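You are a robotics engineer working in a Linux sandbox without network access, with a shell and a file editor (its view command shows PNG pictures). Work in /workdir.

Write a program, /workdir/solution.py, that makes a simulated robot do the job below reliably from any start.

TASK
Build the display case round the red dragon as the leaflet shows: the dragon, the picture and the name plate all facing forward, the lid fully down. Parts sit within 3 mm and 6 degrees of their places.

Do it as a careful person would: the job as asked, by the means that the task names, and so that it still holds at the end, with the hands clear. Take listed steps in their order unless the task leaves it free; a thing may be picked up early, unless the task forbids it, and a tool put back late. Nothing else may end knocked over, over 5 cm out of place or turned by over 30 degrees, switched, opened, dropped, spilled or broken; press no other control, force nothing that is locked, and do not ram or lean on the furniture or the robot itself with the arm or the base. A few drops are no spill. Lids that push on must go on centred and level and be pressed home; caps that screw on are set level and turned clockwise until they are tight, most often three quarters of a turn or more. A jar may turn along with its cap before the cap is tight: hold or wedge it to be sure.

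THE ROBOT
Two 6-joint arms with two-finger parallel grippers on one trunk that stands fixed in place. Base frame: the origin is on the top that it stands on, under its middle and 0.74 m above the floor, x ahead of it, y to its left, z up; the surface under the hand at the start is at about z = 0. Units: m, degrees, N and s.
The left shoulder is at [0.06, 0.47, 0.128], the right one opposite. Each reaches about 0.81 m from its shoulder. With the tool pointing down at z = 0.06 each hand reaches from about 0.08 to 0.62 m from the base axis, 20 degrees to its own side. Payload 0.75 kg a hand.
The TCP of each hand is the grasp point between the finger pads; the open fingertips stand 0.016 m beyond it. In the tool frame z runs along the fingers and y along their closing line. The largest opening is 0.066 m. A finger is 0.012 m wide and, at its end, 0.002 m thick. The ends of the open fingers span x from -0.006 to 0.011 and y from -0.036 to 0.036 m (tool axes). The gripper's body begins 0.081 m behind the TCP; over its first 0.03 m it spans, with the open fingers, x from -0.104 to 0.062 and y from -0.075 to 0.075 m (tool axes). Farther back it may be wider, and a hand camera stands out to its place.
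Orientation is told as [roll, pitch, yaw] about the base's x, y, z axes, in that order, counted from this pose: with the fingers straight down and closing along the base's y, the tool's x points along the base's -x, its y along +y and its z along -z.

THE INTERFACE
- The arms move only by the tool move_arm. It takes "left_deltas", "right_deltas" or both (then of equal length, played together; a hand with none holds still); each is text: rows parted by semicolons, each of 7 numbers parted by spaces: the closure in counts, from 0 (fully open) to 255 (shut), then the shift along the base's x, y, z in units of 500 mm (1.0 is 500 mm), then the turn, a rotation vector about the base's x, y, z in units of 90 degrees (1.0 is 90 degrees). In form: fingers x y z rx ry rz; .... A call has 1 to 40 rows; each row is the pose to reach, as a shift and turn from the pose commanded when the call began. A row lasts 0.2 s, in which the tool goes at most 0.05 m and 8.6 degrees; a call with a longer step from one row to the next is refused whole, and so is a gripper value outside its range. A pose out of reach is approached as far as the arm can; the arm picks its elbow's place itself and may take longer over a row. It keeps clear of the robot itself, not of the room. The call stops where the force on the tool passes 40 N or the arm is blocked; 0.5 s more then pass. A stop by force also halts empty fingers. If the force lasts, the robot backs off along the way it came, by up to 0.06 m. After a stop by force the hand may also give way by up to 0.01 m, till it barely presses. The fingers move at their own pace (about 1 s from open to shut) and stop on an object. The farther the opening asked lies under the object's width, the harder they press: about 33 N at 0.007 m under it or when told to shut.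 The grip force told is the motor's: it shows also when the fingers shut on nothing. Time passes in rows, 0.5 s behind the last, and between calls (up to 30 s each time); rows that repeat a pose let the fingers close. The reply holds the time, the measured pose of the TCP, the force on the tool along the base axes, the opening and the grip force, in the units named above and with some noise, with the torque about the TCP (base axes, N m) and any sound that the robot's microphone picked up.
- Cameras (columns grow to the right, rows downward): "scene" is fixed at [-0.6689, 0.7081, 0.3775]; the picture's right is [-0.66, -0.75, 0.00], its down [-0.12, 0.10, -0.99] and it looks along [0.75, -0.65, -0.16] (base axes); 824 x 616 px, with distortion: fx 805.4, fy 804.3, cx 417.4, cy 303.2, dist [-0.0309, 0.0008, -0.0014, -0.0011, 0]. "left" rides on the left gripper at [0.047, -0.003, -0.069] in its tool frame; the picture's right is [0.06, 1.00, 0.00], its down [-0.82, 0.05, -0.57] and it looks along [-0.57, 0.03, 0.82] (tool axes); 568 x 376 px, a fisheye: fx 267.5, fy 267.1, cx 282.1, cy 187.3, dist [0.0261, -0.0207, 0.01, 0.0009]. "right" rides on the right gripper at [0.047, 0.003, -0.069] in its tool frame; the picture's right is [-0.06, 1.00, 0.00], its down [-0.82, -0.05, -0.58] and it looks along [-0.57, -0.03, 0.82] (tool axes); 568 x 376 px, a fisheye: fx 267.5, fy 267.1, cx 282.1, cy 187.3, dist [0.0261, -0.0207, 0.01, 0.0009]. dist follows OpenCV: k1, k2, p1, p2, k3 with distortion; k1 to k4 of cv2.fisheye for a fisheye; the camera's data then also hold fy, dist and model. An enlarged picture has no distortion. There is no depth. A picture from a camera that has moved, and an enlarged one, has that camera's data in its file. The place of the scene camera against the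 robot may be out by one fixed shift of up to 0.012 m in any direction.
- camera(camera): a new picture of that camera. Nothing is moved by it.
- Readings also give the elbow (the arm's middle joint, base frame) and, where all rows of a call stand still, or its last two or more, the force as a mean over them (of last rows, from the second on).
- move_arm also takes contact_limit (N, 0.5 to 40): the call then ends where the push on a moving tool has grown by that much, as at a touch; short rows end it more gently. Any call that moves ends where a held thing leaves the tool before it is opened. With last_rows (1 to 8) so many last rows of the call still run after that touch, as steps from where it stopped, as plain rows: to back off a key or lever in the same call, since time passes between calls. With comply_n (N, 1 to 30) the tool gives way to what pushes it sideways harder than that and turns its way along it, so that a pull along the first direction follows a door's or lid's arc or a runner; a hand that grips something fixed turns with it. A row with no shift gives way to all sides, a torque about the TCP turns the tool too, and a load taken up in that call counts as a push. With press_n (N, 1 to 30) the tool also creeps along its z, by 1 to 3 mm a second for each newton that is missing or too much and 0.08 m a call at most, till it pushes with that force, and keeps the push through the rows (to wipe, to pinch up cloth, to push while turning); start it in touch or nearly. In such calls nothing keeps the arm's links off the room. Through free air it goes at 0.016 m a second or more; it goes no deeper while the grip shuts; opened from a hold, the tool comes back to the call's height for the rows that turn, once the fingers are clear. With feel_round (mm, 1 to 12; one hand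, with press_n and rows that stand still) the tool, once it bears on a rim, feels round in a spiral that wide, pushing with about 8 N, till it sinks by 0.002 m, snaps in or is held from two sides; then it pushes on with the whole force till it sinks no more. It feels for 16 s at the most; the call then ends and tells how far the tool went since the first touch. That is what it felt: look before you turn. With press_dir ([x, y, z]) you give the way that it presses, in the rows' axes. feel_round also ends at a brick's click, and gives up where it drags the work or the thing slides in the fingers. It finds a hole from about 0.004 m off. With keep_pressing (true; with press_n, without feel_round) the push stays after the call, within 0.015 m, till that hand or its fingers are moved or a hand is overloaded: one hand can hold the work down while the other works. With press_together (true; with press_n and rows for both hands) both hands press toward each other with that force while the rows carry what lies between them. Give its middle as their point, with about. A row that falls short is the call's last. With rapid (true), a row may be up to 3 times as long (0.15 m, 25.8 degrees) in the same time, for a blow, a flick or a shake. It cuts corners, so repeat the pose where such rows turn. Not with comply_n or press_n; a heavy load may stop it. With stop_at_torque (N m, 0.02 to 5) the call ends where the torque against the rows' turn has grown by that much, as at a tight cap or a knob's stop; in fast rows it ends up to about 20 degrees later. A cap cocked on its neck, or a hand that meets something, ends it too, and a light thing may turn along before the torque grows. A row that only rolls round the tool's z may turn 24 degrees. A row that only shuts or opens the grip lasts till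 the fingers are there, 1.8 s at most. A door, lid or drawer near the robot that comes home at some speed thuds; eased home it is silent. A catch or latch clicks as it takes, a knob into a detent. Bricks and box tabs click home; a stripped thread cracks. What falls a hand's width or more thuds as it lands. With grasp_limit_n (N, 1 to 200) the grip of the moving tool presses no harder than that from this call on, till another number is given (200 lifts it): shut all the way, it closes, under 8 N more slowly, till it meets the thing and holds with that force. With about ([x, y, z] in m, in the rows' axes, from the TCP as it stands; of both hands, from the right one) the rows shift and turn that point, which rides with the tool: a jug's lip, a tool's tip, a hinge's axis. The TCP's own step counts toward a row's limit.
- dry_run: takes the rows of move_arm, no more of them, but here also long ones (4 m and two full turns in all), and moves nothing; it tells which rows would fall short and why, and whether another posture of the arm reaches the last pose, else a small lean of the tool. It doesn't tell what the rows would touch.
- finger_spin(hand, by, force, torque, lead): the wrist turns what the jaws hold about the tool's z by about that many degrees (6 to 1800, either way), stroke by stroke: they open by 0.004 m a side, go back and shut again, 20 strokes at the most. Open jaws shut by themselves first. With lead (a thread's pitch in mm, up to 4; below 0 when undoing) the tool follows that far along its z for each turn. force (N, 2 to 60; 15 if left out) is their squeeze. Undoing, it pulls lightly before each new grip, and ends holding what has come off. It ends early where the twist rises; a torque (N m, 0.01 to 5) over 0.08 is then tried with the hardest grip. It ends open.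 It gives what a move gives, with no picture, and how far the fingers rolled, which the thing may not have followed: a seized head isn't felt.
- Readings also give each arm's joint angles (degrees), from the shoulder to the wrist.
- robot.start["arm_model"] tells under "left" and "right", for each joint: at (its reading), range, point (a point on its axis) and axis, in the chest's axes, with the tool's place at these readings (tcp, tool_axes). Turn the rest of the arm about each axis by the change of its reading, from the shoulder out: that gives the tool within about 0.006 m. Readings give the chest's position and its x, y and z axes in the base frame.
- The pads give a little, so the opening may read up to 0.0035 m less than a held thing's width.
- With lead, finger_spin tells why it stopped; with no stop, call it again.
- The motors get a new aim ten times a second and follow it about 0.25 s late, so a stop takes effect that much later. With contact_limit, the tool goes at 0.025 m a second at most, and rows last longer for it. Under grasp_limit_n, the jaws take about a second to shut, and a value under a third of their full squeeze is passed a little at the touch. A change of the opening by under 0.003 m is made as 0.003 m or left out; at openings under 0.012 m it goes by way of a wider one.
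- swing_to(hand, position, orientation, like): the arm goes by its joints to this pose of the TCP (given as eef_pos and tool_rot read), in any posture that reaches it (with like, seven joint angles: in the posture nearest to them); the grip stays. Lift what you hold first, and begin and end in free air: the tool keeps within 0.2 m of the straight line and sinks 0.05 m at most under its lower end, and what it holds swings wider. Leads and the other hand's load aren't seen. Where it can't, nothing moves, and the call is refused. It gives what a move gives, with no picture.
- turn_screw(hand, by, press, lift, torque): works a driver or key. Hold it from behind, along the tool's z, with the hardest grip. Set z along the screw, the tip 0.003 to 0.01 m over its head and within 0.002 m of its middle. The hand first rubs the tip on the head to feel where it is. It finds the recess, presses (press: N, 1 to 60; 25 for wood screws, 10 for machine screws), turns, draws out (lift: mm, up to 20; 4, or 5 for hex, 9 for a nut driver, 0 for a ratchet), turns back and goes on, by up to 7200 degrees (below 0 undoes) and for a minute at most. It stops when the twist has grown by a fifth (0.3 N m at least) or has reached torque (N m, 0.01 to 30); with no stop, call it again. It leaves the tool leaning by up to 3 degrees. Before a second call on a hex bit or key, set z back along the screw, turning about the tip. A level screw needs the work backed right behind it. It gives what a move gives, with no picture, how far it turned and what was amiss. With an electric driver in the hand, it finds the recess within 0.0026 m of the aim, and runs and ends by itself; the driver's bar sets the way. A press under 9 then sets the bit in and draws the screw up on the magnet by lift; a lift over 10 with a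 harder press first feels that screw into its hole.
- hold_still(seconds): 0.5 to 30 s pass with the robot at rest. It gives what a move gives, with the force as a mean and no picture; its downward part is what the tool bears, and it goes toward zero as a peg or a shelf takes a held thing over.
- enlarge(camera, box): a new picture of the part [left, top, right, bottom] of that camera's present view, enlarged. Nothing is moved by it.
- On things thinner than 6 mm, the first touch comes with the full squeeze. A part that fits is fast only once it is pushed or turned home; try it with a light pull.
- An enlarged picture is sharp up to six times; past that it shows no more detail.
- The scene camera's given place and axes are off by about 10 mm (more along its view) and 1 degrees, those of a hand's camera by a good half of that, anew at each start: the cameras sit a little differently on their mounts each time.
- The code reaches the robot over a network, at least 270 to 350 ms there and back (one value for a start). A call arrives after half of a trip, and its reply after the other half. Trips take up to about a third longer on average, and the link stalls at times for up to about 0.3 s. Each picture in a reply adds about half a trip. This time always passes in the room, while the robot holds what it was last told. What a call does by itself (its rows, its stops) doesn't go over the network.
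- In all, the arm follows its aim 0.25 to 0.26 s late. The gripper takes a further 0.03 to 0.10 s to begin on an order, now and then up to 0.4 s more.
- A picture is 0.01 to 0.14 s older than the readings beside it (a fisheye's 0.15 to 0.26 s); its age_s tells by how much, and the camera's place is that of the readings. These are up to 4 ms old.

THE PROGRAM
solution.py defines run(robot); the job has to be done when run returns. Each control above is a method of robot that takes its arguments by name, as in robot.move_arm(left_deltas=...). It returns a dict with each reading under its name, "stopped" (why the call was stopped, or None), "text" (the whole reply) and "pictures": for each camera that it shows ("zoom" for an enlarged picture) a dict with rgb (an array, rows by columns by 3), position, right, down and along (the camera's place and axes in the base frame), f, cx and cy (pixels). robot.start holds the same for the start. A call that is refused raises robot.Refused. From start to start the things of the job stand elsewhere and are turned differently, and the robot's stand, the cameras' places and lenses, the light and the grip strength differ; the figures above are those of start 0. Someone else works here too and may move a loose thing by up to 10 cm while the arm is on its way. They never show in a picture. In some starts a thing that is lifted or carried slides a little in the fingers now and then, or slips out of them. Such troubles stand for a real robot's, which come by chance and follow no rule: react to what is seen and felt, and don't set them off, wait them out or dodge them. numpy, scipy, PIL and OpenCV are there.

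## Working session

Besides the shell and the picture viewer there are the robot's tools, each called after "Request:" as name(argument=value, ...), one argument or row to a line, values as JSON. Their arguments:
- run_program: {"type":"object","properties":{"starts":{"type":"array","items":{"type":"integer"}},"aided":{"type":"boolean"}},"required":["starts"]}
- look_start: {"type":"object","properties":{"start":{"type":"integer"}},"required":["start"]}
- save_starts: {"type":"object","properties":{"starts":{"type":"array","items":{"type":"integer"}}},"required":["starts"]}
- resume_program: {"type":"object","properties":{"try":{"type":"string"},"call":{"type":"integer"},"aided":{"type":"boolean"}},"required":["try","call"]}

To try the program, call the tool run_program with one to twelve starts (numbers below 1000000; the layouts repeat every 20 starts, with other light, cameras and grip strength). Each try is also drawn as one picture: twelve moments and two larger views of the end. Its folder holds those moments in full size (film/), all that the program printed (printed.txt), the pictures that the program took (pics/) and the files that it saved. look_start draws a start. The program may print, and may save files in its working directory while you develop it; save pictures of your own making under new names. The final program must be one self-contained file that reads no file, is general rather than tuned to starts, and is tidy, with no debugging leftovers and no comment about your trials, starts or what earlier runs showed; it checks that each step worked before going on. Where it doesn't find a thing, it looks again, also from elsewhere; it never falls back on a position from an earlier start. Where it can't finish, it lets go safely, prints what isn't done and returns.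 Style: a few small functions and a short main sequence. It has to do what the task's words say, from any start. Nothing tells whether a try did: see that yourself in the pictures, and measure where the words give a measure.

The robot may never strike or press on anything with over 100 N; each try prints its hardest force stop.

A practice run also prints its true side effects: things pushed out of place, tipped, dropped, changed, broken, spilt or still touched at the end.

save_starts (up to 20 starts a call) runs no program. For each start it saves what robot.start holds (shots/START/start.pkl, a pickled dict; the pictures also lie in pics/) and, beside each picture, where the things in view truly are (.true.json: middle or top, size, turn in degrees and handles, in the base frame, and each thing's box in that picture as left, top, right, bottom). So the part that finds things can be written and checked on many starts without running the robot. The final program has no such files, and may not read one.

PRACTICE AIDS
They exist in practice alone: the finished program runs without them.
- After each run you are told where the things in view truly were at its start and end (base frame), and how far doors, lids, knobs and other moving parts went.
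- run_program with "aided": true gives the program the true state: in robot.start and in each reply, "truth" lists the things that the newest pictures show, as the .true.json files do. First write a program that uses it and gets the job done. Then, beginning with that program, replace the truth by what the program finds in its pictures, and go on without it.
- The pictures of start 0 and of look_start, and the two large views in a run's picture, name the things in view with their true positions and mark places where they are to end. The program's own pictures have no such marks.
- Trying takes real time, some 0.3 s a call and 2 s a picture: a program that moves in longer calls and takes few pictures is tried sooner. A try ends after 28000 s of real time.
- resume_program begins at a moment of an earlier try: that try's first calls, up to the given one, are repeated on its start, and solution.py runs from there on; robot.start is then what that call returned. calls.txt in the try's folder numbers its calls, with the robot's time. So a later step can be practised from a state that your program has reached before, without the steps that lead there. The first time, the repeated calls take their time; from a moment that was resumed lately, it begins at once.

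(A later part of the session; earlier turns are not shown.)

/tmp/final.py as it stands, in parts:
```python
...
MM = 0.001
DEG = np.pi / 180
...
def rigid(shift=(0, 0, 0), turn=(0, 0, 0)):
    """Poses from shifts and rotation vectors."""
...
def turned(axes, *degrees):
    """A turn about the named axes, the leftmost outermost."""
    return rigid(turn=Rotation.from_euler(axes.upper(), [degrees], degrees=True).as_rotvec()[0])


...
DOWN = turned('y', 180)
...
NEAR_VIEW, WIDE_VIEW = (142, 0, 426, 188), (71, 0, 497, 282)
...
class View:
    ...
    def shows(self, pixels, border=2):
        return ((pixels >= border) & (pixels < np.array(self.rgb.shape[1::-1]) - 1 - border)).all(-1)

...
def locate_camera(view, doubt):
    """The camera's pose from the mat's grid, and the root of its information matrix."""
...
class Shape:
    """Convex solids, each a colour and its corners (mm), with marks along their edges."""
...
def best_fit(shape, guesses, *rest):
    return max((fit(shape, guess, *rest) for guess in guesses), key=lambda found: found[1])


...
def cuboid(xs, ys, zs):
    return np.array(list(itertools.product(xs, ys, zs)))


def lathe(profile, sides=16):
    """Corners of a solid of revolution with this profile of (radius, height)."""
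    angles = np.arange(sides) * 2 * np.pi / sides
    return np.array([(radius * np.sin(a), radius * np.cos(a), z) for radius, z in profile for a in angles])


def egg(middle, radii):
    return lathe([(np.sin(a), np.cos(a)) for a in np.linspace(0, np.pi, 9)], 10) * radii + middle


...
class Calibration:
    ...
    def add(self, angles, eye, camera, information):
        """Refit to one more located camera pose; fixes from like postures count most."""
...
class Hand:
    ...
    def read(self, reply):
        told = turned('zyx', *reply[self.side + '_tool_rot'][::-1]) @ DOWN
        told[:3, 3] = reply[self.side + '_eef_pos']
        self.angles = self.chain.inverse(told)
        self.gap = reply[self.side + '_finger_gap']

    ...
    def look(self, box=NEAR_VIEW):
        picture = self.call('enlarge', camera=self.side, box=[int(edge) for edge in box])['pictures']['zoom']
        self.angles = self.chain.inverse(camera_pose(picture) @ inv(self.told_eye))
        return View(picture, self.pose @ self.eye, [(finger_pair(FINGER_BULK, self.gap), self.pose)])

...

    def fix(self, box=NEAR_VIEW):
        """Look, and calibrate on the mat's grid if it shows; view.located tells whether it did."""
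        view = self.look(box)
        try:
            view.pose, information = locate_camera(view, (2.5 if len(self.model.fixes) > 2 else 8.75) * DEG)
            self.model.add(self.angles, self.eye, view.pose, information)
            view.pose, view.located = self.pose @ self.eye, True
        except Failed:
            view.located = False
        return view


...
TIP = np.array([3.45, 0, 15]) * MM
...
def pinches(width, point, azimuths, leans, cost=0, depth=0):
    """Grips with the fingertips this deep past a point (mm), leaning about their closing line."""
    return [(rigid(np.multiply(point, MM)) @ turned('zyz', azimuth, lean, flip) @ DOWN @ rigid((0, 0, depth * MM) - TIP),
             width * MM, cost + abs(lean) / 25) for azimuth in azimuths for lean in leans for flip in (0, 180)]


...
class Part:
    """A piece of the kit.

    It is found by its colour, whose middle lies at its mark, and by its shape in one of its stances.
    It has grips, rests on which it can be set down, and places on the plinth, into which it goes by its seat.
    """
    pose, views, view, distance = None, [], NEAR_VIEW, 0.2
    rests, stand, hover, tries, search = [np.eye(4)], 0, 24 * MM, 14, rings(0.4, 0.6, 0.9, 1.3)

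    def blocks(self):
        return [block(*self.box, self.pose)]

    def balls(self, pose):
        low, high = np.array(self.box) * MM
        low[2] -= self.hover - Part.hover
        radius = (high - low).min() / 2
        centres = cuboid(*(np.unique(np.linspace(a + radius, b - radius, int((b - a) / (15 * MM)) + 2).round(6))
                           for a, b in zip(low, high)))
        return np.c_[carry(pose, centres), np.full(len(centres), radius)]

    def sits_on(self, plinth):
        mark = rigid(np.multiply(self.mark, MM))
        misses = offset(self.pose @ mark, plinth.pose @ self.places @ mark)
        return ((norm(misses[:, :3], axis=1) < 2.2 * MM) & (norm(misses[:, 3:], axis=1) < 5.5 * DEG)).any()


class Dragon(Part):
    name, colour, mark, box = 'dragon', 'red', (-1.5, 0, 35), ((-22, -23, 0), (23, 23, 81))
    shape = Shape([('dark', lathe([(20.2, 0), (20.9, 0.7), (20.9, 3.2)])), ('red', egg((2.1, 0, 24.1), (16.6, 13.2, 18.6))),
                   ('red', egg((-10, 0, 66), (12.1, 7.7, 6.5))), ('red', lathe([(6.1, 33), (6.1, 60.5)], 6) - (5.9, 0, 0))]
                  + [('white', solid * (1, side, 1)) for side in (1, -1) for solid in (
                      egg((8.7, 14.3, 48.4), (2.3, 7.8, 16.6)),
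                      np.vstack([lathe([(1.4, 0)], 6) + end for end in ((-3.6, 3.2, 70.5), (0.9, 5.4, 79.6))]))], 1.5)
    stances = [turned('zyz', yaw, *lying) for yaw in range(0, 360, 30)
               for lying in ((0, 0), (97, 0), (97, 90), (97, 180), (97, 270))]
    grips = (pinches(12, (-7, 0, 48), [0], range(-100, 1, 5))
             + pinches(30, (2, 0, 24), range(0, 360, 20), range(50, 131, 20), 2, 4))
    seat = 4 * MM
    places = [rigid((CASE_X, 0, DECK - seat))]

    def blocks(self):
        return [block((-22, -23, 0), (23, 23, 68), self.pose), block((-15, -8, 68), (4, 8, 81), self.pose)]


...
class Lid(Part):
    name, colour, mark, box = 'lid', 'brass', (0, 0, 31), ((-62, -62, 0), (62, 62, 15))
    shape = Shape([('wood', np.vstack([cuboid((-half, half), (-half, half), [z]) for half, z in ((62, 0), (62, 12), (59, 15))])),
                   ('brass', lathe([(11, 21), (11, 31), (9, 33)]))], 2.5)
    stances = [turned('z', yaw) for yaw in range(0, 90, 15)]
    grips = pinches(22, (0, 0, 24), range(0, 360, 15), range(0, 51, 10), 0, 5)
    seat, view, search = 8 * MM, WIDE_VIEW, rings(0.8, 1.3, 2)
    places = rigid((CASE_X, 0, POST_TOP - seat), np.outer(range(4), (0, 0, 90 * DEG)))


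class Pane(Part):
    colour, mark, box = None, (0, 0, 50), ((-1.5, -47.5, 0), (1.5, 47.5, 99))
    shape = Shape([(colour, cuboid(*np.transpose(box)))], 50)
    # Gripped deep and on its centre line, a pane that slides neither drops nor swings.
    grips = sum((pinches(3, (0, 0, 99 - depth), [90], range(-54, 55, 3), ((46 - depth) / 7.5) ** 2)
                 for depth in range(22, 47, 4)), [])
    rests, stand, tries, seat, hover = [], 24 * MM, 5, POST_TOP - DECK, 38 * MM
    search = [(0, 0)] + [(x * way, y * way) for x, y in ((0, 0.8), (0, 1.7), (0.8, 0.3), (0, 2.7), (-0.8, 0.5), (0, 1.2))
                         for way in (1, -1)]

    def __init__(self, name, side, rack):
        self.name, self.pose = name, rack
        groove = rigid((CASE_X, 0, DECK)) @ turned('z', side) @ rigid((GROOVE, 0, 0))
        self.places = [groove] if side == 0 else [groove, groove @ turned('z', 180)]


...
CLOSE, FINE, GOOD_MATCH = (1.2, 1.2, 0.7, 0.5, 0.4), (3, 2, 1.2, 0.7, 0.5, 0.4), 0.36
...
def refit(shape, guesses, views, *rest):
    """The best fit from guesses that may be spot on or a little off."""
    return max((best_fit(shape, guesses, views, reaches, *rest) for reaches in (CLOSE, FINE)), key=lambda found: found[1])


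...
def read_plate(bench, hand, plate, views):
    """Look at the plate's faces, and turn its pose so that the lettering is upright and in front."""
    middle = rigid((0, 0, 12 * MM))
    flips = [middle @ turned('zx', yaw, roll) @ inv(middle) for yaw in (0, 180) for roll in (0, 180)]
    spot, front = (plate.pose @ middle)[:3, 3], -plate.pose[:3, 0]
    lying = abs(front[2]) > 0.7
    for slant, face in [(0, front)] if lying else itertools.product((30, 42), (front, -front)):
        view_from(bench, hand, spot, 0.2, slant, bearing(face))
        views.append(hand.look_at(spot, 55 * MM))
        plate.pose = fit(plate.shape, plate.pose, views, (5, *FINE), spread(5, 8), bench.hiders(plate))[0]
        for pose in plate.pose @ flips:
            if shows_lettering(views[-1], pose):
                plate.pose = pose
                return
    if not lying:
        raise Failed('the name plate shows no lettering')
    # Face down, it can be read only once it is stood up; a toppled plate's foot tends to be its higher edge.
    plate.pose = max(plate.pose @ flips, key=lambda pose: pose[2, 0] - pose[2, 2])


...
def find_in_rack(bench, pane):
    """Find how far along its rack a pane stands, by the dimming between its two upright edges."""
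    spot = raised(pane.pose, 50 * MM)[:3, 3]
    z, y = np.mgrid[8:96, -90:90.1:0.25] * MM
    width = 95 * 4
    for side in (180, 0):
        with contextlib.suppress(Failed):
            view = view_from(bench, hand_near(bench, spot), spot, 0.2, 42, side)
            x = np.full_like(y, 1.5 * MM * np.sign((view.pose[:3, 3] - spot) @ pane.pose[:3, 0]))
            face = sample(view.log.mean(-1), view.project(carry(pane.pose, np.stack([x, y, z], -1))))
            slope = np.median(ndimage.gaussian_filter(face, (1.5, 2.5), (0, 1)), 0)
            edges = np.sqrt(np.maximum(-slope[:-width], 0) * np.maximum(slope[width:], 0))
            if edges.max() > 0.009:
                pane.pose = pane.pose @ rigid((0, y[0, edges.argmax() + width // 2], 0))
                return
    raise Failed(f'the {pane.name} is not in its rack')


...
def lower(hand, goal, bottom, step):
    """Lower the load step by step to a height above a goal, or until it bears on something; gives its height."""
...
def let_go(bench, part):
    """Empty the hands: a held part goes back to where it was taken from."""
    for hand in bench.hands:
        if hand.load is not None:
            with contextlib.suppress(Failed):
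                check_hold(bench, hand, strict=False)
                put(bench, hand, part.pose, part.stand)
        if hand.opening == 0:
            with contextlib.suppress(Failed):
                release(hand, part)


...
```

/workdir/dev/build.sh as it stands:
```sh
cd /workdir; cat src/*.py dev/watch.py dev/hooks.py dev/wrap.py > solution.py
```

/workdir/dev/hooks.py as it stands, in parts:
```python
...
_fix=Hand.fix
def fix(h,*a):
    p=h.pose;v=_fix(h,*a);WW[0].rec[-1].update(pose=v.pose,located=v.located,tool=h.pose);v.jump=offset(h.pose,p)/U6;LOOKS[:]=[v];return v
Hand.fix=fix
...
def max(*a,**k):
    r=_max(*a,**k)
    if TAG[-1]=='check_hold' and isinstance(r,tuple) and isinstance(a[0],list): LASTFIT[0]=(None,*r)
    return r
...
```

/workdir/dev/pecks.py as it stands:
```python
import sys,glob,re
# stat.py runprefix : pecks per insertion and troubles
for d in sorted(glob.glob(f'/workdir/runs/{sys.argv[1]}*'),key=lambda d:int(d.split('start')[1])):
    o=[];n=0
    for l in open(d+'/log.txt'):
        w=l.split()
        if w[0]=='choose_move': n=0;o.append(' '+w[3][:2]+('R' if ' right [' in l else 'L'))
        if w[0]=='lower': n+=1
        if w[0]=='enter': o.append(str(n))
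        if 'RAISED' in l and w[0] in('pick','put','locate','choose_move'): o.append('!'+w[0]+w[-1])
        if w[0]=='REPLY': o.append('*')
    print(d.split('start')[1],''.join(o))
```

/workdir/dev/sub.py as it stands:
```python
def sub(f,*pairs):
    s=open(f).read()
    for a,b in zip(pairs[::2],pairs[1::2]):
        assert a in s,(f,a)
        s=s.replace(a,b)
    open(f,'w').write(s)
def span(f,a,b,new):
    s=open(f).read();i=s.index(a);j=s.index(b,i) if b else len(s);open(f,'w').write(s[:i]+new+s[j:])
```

```bash
cd /workdir && python3 - <<'E'
exec(open('dev/sub.py').read())
span('src/e_arm.py','    def fix(self, box=NEAR_VIEW):',None,'''    def fix(self, box=NEAR_VIEW):
        """Look, and calibrate on the mat's grid if it shows."""
        view, doubt = self.look(box), (2.5 if len(self.model.fixes) > 2 else 8.75) * DEG
        with contextlib.suppress(Failed, np.linalg.LinAlgError):
            self.model.add(self.angles, self.eye, *locate_camera(view, doubt))
            view.pose = self.pose @ self.eye
        return view


''')
sub('dev/hooks.py',"p=h.pose;v=_fix(h,*a);","p=h.pose;n=len(h.model.fixes);v=_fix(h,*a);v.located=len(h.model.fixes)>n;")
sub('src/g_parts.py',
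'''    return [(rigid(np.multiply(point, MM)) @ turned('zyz', azimuth, lean, flip) @ DOWN @ rigid((0, 0, depth * MM) - TIP),
             width * MM, cost + abs(lean) / 25) for azimuth in azimuths for lean in leans for flip in (0, 180)]''',
'''    middle, tool = rigid(np.multiply(point, MM)), DOWN @ rigid((0, 0, depth * MM) - TIP)
    return [(middle @ turned('zyz', azimuth, lean, flip) @ tool, width * MM, cost + abs(lean) / 25)
            for azimuth in azimuths for lean in leans for flip in (0, 180)]''',
'''    shape = Shape([('dark', lathe([(20.2, 0), (20.9, 0.7), (20.9, 3.2)])), ('red', egg((2.1, 0, 24.1), (16.6, 13.2, 18.6))),
                   ('red', egg((-10, 0, 66), (12.1, 7.7, 6.5))), ('red', lathe([(6.1, 33), (6.1, 60.5)], 6) - (5.9, 0, 0))]
''','''    shape = Shape([('dark', lathe([(20.2, 0), (20.9, 0.7), (20.9, 3.2)])),
                   ('red', egg((2.1, 0, 24.1), (16.6, 13.2, 18.6))), ('red', egg((-10, 0, 66), (12.1, 7.7, 6.5))),
                   ('red', lathe([(6.1, 33), (6.1, 60.5)], 6) - (5.9, 0, 0))]
''',
'''    shape = Shape([('wood', np.vstack([cuboid((-half, half), (-half, half), [z]) for half, z in ((62, 0), (62, 12), (59, 15))])),
''','''    shape = Shape([('wood', np.vstack([cuboid((-62, 62), (-62, 62), (0, 12)), cuboid((-59, 59), (-59, 59), [15])])),
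''',
'''    search = [(0, 0)] + [(x * way, y * way) for x, y in ((0, 0.8), (0, 1.7), (0.8, 0.3), (0, 2.7), (-0.8, 0.5), (0, 1.2))
                         for way in (1, -1)]
''','''    search = [(0, 0), (0, 0.8), (0, -0.8), (0, 1.7), (0, -1.7), (0.8, 0.3), (-0.8, -0.3),
              (0, 2.7), (0, -2.7), (-0.8, 0.5), (0.8, -0.5), (0, 1.2), (0, -1.2)]
''',
'''    It has grips, rests on which it can be set down, and places on the plinth, into which it goes by its seat.
''','''    It has grips, rests on which it can be set down, and places on the plinth. Seat and stand are how deep it
    sits in its place and in its rack, hover is how high above their mouths it is carried.
''')
sub('src/h_find.py',
'''    return max((best_fit(shape, guesses, views, reaches, *rest) for reaches in (CLOSE, FINE)), key=lambda found: found[1])
''','''    fits = [best_fit(shape, guesses, views, reaches, *rest) for reaches in (CLOSE, FINE)]
    return max(fits, key=lambda found: found[1])
''',
"a toppled plate's foot tends to be its higher edge.","until then its higher edge counts as its foot.",
'''    z, y = np.mgrid[8:96, -90:90.1:0.25] * MM
    width = 95 * 4
''','''    z, y = np.mgrid[8:96, -90:90.1:0.25] * MM
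    width = round(2 * pane.box[1][1] / 0.25)
''')
sub('src/k_main.py','''    """Empty the hands: a held part goes back to where it was taken from."""''','''    """Empty the hands: a held part goes back to where it was taken from, or else down onto what is under it."""''',
'''        if hand.opening == 0:''','''        if hand.load is not None:
            with contextlib.suppress(Failed):
                lower(hand, part.pose, 0, 3.5 * MM)
        if hand.opening == 0:''')
E
cat src/*.py > solution.py; awk 'length>120{print FILENAME": "FNR": "length}' solution.py; python3 - <<'E'
import re
s=open('/workdir/solution.py').read()
for m in re.finditer(r'\n(\n*)# -----',s): print(len(m.group(1)),end=' ')
print(repr(s[-60:]),len(s.splitlines()))
import importlib.util
sp=importlib.util.spec_from_file_location('s','/workdir/solution.py');m=importlib.util.module_from_spec(sp);sp.loader.exec_module(m)
print(m.Lid.shape.marks.shape, m.Dragon.shape.marks.shape, len(m.Pane.grips))
sp=importlib.util.spec_from_file_location('o','/tmp/final.py');o=importlib.util.module_from_spec(sp);sp.loader.exec_module(o)
print(o.Lid.shape.marks.shape, o.Dragon.shape.marks.shape, max(abs(a[0]-b[0]).max() for P in ('Pane','Lid','Plate','Dragon') for a,b in zip(getattr(m,P).grips,getattr(o,P).grips)))
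E
cat dev/mock.py | head -40
```

```text
2 2 2 2 2 2 2 2 2 2 2 ' contextlib.suppress(Failed):\n            park(bench, hand)\n' 1395
(4, 816, 3) (4, 2658, 3) 518
(4, 816, 3) (4, 2658, 3) 1.3877787807814457e-17
exec(open('/workdir/dev/lib.py').read())
import json
class R: pass
def mock(s):
    r=R();r.start=pickle.load(open(f'/workdir/shots/{s}/start.pkl','rb'))
    T=json.load(open(f'/workdir/shots/{s}/pics/000_scene.true.json'))['things']
    B=np.array([t for t in T if t['name']=='work board'][0]['centre'])*[1,1,0]
    b=Bench(r,Plinth(),kit())
    for h in b.hands: h.model.base=rigid(-B)
    for p,n,nm,cen in ((b.parts[0],'figurine','dragon figurine',40.5),(b.parts[1],'plate','name plate',12),(b.parts[-1],'lid','case lid',16.5)):
        t=[t for t in T if t['name']==nm][0];p.pose=rigid(t['centre']-B)@turned('z',t['yaw']+90)@rigid((0,0,-cen*MM))
        if t['tilt']>5:
            try: Q=pickle.load(open(f'/tmp/P_{n}_{s}.pkl','rb'))
            except Exception: continue
            if n=='plate':
                S=[Q@rigid((0,0,.012))@turned('zx',a,c)@rigid((0,0,-.012)) for a in (0,180) for c in (0,180)]
                Q=max(S,key=lambda q:q[:3,1]@p.pose[:3,1]-abs(tilt(q)/DEG-t['tilt'])/30)
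            p.pose=Q
    return b
if __name__=='__main__':
  for s in map(int,sys.argv[1:]):
    b=mock(s);o=[f'{s}:']
    for p in b.parts:
        for k in range(4):
            t0=time.time()
            try: h,g,w,goal,seat=choose_move(b,p)
            except Failed as e: o.append(p.name[:2]+' FAIL');p.pose=p.places[0];break
            o.append(f"{p.name[:2]}:{h.side[0]}w{w/MM:.0f}l{180-tilt(g)/DEG:.0f}"+('' if seat else f'->{(goal[:2,3]/MM).round()}')+(f' {time.time()-t0:.0f}s' if time.time()-t0>2 else ''))
            p.pose=goal
            if seat: break
    print(*o,flush=True)
```

```bash
cd /workdir && cp solution.py bak/final_A.py && cp -r src bak/src_A; grep -c "truth\|open(" solution.py
```

```text
0
```

Request:
run_program(
  starts=[100,101,102,105,107,109,112,115,116,119],
)

```text
start 100: the program ran to its end; ended at 793 s after 512 calls; force stops 0; side effects: none; picture: runs/030_start100/film.png
truly, at the start (base frame, m): dragon figurine middle [0.143, -0.123, 0.049], turned -80.0 degrees; name plate middle [0.194, -0.317, 0.016], turned -109.0 degrees; backdrop panel middle [0.329, 0.18, 0.058], turned -90.0 degrees; acrylic pane middle [0.269, 0.18, 0.058], turned -90.0 degrees; acrylic pane middle [0.209, 0.18, 0.058], turned -90.0 degrees; acrylic pane middle [0.149, 0.18, 0.058], turned -90.0 degrees; case lid middle [0.295, -0.19, 0.025], turned -90.0 degrees; display case leaflet middle [0.5, -0.005, 0.133], turned -90.0 degrees; case plinth middle [0.236, -0.005, 0.073], turned -90.0 degrees; work board middle [0.24, -0.005, 0.016], turned -90.0 degrees
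truly, at the end (base frame, m): dragon figurine middle [0.25, -0.005, 0.075], turned -90.0 degrees; name plate middle [0.174, -0.005, 0.043], turned -90.0 degrees; backdrop panel middle [0.3, -0.005, 0.088], turned -90.0 degrees; acrylic pane middle [0.25, 0.045, 0.088], turned -180.0 degrees; acrylic pane middle [0.199, -0.005, 0.088], turned -90.0 degrees; acrylic pane middle [0.25, -0.055, 0.088], turned -180.0 degrees; case lid middle [0.25, -0.004, 0.147], turned 90.0 degrees
Trying again: the lid is no longer where it was.
The display case is built.

start 101: the program ran to its end; ended at 940 s after 548 calls; force stops 0; side effects: none; picture: runs/030_start101/film.png
truly, at the start (base frame, m): dragon figurine middle [0.202, -0.053, 0.049], turned -61.0 degrees; name plate middle [0.127, 0.058, 0.008], turned 63.0 degrees; backdrop panel middle [0.379, 0.28, 0.058], turned -90.0 degrees; acrylic pane middle [0.319, 0.28, 0.058], turned -90.0 degrees; acrylic pane middle [0.259, 0.28, 0.058], turned -90.0 degrees; acrylic pane middle [0.199, 0.28, 0.058], turned -90.0 degrees; case lid middle [0.345, -0.09, 0.025], turned -90.0 degrees; display case leaflet middle [0.557, 0.113, 0.133], turned -91.0 degrees; case plinth middle [0.286, 0.095, 0.073], turned -90.0 degrees; work board middle [0.29, 0.095, 0.016], turned -90.0 degrees
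truly, at the end (base frame, m): dragon figurine middle [0.301, 0.093, 0.075], turned -90.0 degrees; name plate middle [0.224, 0.095, 0.043], turned -89.0 degrees; backdrop panel middle [0.35, 0.095, 0.088], turned -90.0 degrees; acrylic pane middle [0.3, 0.145, 0.088], turned 0.0 degrees; acrylic pane middle [0.25, 0.094, 0.088], turned 90.0 degrees; acrylic pane middle [0.3, 0.045, 0.088], turned -180.0 degrees; case lid middle [0.3, 0.095, 0.147], turned -90.0 degrees; case plinth middle [0.286, 0.095, 0.073], turned -90.0 degrees; work board middle [0.29, 0.095, 0.016], turned -90.0 degrees
The display case is built.

start 102: the program ran to its end; ended at 913 s after 586 calls; force stops 0; side effects: none; picture: runs/030_start102/film.png
truly, at the start (base frame, m): dragon figurine middle [0.081, -0.193, 0.045], turned 50.0 degrees; name plate middle [0.181, -0.238, 0.02], turned -5.0 degrees; backdrop panel middle [0.329, 0.13, 0.058], turned -90.0 degrees; acrylic pane middle [0.269, 0.13, 0.058], turned -90.0 degrees; acrylic pane middle [0.209, 0.13, 0.058], turned -90.0 degrees; acrylic pane middle [0.149, 0.13, 0.058], turned -90.0 degrees; case lid middle [0.295, -0.24, 0.025], turned -90.0 degrees; display case leaflet middle [0.504, -0.042, 0.133], turned -89.0 degrees; case plinth middle [0.236, -0.055, 0.073], turned -90.0 degrees; work board middle [0.24, -0.055, 0.016], turned -90.0 degrees
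truly, at the end (base frame, m): dragon figurine middle [0.252, -0.056, 0.075], turned -90.0 degrees; name plate middle [0.174, -0.055, 0.043], turned -90.0 degrees; backdrop panel middle [0.3, -0.055, 0.088], turned -90.0 degrees; acrylic pane middle [0.25, -0.005, 0.088], turned 0.0 degrees; acrylic pane middle [0.2, -0.055, 0.088], turned -90.0 degrees; acrylic pane middle [0.25, -0.105, 0.088], turned 0.0 degrees; case lid middle [0.25, -0.055, 0.147], turned -180.0 degrees
The display case is built.

start 105: the program ran to its end; ended at 1745 s after 732 calls; force stops 0; side effects: none; picture: runs/030_start105/film.png
truly, at the start (base frame, m): dragon figurine middle [0.29, -0.32, 0.014], turned 174.0 degrees; name plate middle [0.206, -0.162, 0.02], turned -90.0 degrees; backdrop panel middle [0.379, 0.23, 0.058], turned -90.0 degrees; acrylic pane middle [0.319, 0.23, 0.058], turned -90.0 degrees; acrylic pane middle [0.259, 0.23, 0.058], turned -90.0 degrees; acrylic pane middle [0.199, 0.23, 0.058], turned -90.0 degrees; case lid middle [0.345, -0.14, 0.025], turned -90.0 degrees; case plinth middle [0.286, 0.045, 0.073], turned -90.0 degrees; work board middle [0.29, 0.045, 0.016], turned -90.0 degrees; display case leaflet middle [0.55, 0.045, 0.133], turned -90.0 degrees
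truly, at the end (base frame, m): dragon figurine middle [0.301, 0.044, 0.075], turned -91.0 degrees; name plate middle [0.185, -0.155, 0.02], turned 90.0 degrees; backdrop panel middle [0.381, 0.23, 0.058], turned -90.0 degrees; acrylic pane middle [0.321, 0.23, 0.058], turned -90.0 degrees; acrylic pane middle [0.261, 0.23, 0.058], turned -90.0 degrees; acrylic pane middle [0.201, 0.23, 0.058], turned -90.0 degrees; case lid middle [0.345, -0.14, 0.025], turned -90.0 degrees
Trying again: the right arm was stopped: stopped in row 4 (right hand): the held thing left the tool; the commanded pose is now the measured one.
Trying again: the right arm was stopped: stopped in row 6 (right hand): the held thing left the tool; the commanded pose is now the measured one.
Trying again: the right arm was stopped: stopped in row 5 (right hand): the held thing left the tool; the commanded pose is now the measured one.
Stopped: the name plate would not go into its place. Not in place: name plate, backdrop, left pane, front pane, right pane, lid.

start 107: the program ran to its end; ended at 794 s after 454 calls; force stops 0; side effects: none; picture: runs/030_start107/film.png
truly, at the start (base frame, m): dragon figurine middle [0.167, -0.288, 0.049], turned -11.0 degrees; name plate middle [0.218, -0.201, 0.02], turned -174.0 degrees; backdrop panel middle [0.379, 0.08, 0.058], turned -90.0 degrees; acrylic pane middle [0.319, 0.08, 0.058], turned -90.0 degrees; acrylic pane middle [0.259, 0.08, 0.058], turned -90.0 degrees; acrylic pane middle [0.199, 0.08, 0.058], turned -90.0 degrees; case lid middle [0.366, -0.327, 0.025], turned -168.0 degrees; case plinth middle [0.286, -0.105, 0.073], turned -90.0 degrees; work board middle [0.29, -0.105, 0.016], turned -90.0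 degrees; display case leaflet middle [0.556, -0.115, 0.133], turned -91.0 degrees
truly, at the end (base frame, m): dragon figurine middle [0.3, -0.105, 0.075], turned -90.0 degrees; name plate middle [0.224, -0.105, 0.043], turned -90.0 degrees; backdrop panel middle [0.349, -0.105, 0.088], turned -90.0 degrees; acrylic pane middle [0.3, -0.054, 0.088], turned 180.0 degrees; acrylic pane middle [0.25, -0.104, 0.088], turned -90.0 degrees; acrylic pane middle [0.299, -0.155, 0.088], turned 0.0 degrees; case lid middle [0.299, -0.105, 0.147], turned 90.0 degrees; case plinth middle [0.286, -0.105, 0.073], turned -90.0 degrees; work board middle [0.29, -0.105, 0.016], turned -90.0 degrees
The display case is built.

start 109: the program ran to its end; ended at 893 s after 568 calls; force stops 0; side effects: none; picture: runs/030_start109/film.png
truly, at the start (base frame, m): dragon figurine middle [0.12, -0.228, 0.049], turned 39.0 degrees; name plate middle [0.29, -0.315, 0.008], turned -155.0 degrees; backdrop panel middle [0.329, 0.18, 0.058], turned -90.0 degrees; acrylic pane middle [0.269, 0.18, 0.058], turned -90.0 degrees; acrylic pane middle [0.209, 0.18, 0.058], turned -90.0 degrees; acrylic pane middle [0.149, 0.18, 0.058], turned -90.0 degrees; case lid middle [0.278, -0.172, 0.025], turned 71.0 degrees; display case leaflet middle [0.496, 0.005, 0.133], turned -89.0 degrees; case plinth middle [0.236, -0.005, 0.073], turned -90.0 degrees; work board middle [0.24, -0.005, 0.016], turned -90.0 degrees
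truly, at the end (base frame, m): dragon figurine middle [0.25, -0.007, 0.075], turned -90.0 degrees; name plate middle [0.174, -0.005, 0.043], turned -91.0 degrees; backdrop panel middle [0.3, -0.005, 0.088], turned -90.0 degrees; acrylic pane middle [0.25, 0.045, 0.088], turned 180.0 degrees; acrylic pane middle [0.2, -0.005, 0.088], turned -90.0 degrees; acrylic pane middle [0.25, -0.055, 0.088], turned 180.0 degrees; case lid middle [0.249, -0.005, 0.147], turned -90.0 degrees
The display case is built.

start 112: the program ran to its end; ended at 801 s after 500 calls; force stops 0; side effects: none; picture: runs/030_start112/film.png
truly, at the start (base frame, m): dragon figurine middle [0.154, -0.16, 0.049], turned 48.0 degrees; name plate middle [0.242, -0.152, 0.02], turned -56.0 degrees; backdrop panel middle [0.379, 0.23, 0.058], turned -90.0 degrees; acrylic pane middle [0.319, 0.23, 0.058], turned -90.0 degrees; acrylic pane middle [0.259, 0.23, 0.058], turned -90.0 degrees; acrylic pane middle [0.199, 0.23, 0.058], turned -90.0 degrees; case lid middle [0.342, -0.18, 0.025], turned 97.0 degrees; case plinth middle [0.286, 0.045, 0.073], turned -90.0 degrees; work board middle [0.29, 0.045, 0.016], turned -90.0 degrees; display case leaflet middle [0.554, 0.092, 0.133], turned -90.0 degrees
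truly, at the end (base frame, m): dragon figurine middle [0.3, 0.044, 0.075], turned -90.0 degrees; name plate middle [0.224, 0.045, 0.043], turned -90.0 degrees; backdrop panel middle [0.35, 0.045, 0.088], turned -90.0 degrees; acrylic pane middle [0.3, 0.095, 0.088], turned 0.0 degrees; acrylic pane middle [0.25, 0.045, 0.088], turned 90.0 degrees; acrylic pane middle [0.3, -0.005, 0.088], turned 0.0 degrees; case lid middle [0.3, 0.045, 0.147], turned 0.0 degrees
The display case is built.

start 115: the program ran to its end; ended at 802 s after 486 calls; force stops 0; side effects: none; picture: runs/030_start115/film.png
truly, at the start (base frame, m): dragon figurine middle [0.167, 0.057, 0.049], turned -84.0 degrees; name plate middle [0.16, -0.097, 0.02], turned 178.0 degrees; backdrop panel middle [0.379, 0.28, 0.058], turned -90.0 degrees; acrylic pane middle [0.319, 0.28, 0.058], turned -90.0 degrees; acrylic pane middle [0.259, 0.28, 0.058], turned -90.0 degrees; acrylic pane middle [0.199, 0.28, 0.058], turned -90.0 degrees; case lid middle [0.33, -0.07, 0.025], turned -82.0 degrees; case plinth middle [0.286, 0.095, 0.073], turned -90.0 degrees; work board middle [0.29, 0.095, 0.016], turned -90.0 degrees; display case leaflet middle [0.552, 0.07, 0.133], turned -91.0 degrees
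truly, at the end (base frame, m): dragon figurine middle [0.302, 0.094, 0.075], turned -90.0 degrees; name plate middle [0.224, 0.094, 0.043], turned -90.0 degrees; backdrop panel middle [0.35, 0.094, 0.088], turned -90.0 degrees; acrylic pane middle [0.3, 0.144, 0.088], turned 0.0 degrees; acrylic pane middle [0.25, 0.095, 0.088], turned 90.0 degrees; acrylic pane middle [0.3, 0.044, 0.088], turned 180.0 degrees; case lid middle [0.301, 0.095, 0.147], turned 90.0 degrees; case plinth middle [0.286, 0.095, 0.073], turned -90.0 degrees; work board middle [0.29, 0.095, 0.016], turned -90.0 degrees
Trying again: the lid is no longer where it was.
The display case is built.

start 116: the program ran to its end; ended at 819 s after 512 calls; force stops 0; side effects: none; picture: runs/030_start116/film.png
truly, at the start (base frame, m): dragon figurine middle [0.169, -0.182, 0.049], turned 173.0 degrees; name plate middle [0.141, -0.092, 0.018], turned 158.0 degrees; backdrop panel middle [0.379, 0.23, 0.058], turned -90.0 degrees; acrylic pane middle [0.319, 0.23, 0.058], turned -90.0 degrees; acrylic pane middle [0.259, 0.23, 0.058], turned -90.0 degrees; acrylic pane middle [0.199, 0.23, 0.058], turned -90.0 degrees; case lid middle [0.35, -0.168, 0.025], turned -80.0 degrees; case plinth middle [0.286, 0.045, 0.073], turned -90.0 degrees; display case leaflet middle [0.553, -0.006, 0.133], turned -90.0 degrees; work board middle [0.29, 0.045, 0.016], turned -90.0 degrees
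truly, at the end (base frame, m): dragon figurine middle [0.3, 0.044, 0.075], turned -89.0 degrees; name plate middle [0.224, 0.046, 0.043], turned -90.0 degrees; backdrop panel middle [0.35, 0.046, 0.088], turned -90.0 degrees; acrylic pane middle [0.3, 0.096, 0.088], turned -180.0 degrees; acrylic pane middle [0.25, 0.045, 0.088], turned -90.0 degrees; acrylic pane middle [0.3, -0.005, 0.088], turned 0.0 degrees; case lid middle [0.3, 0.045, 0.147], turned 180.0 degrees
The display case is built.

start 119: the program ran to its end; ended at 803 s after 520 calls; force stops 0; side effects: none; picture: runs/030_start119/film.png
truly, at the start (base frame, m): dragon figurine middle [0.27, -0.266, 0.045], turned 81.0 degrees; name plate middle [0.166, -0.166, 0.02], turned -122.0 degrees; backdrop panel middle [0.379, 0.23, 0.058], turned -90.0 degrees; acrylic pane middle [0.319, 0.23, 0.058], turned -90.0 degrees; acrylic pane middle [0.259, 0.23, 0.058], turned -90.0 degrees; acrylic pane middle [0.199, 0.23, 0.058], turned -90.0 degrees; case lid middle [0.366, -0.111, 0.025], turned -178.0 degrees; case plinth middle [0.286, 0.045, 0.073], turned -90.0 degrees; work board middle [0.29, 0.045, 0.016], turned -90.0 degrees; display case leaflet middle [0.55, 0.045, 0.133], turned -90.0 degrees
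truly, at the end (base frame, m): dragon figurine middle [0.302, 0.044, 0.075], turned -90.0 degrees; name plate middle [0.224, 0.045, 0.043], turned -90.0 degrees; backdrop panel middle [0.35, 0.045, 0.088], turned -90.0 degrees; acrylic pane middle [0.301, 0.095, 0.088], turned 0.0 degrees; acrylic pane middle [0.251, 0.045, 0.088], turned 90.0 degrees; acrylic pane middle [0.301, -0.005, 0.088], turned 180.0 degrees; case lid middle [0.301, 0.044, 0.147], turned 90.0 degrees
The display case is built.
```

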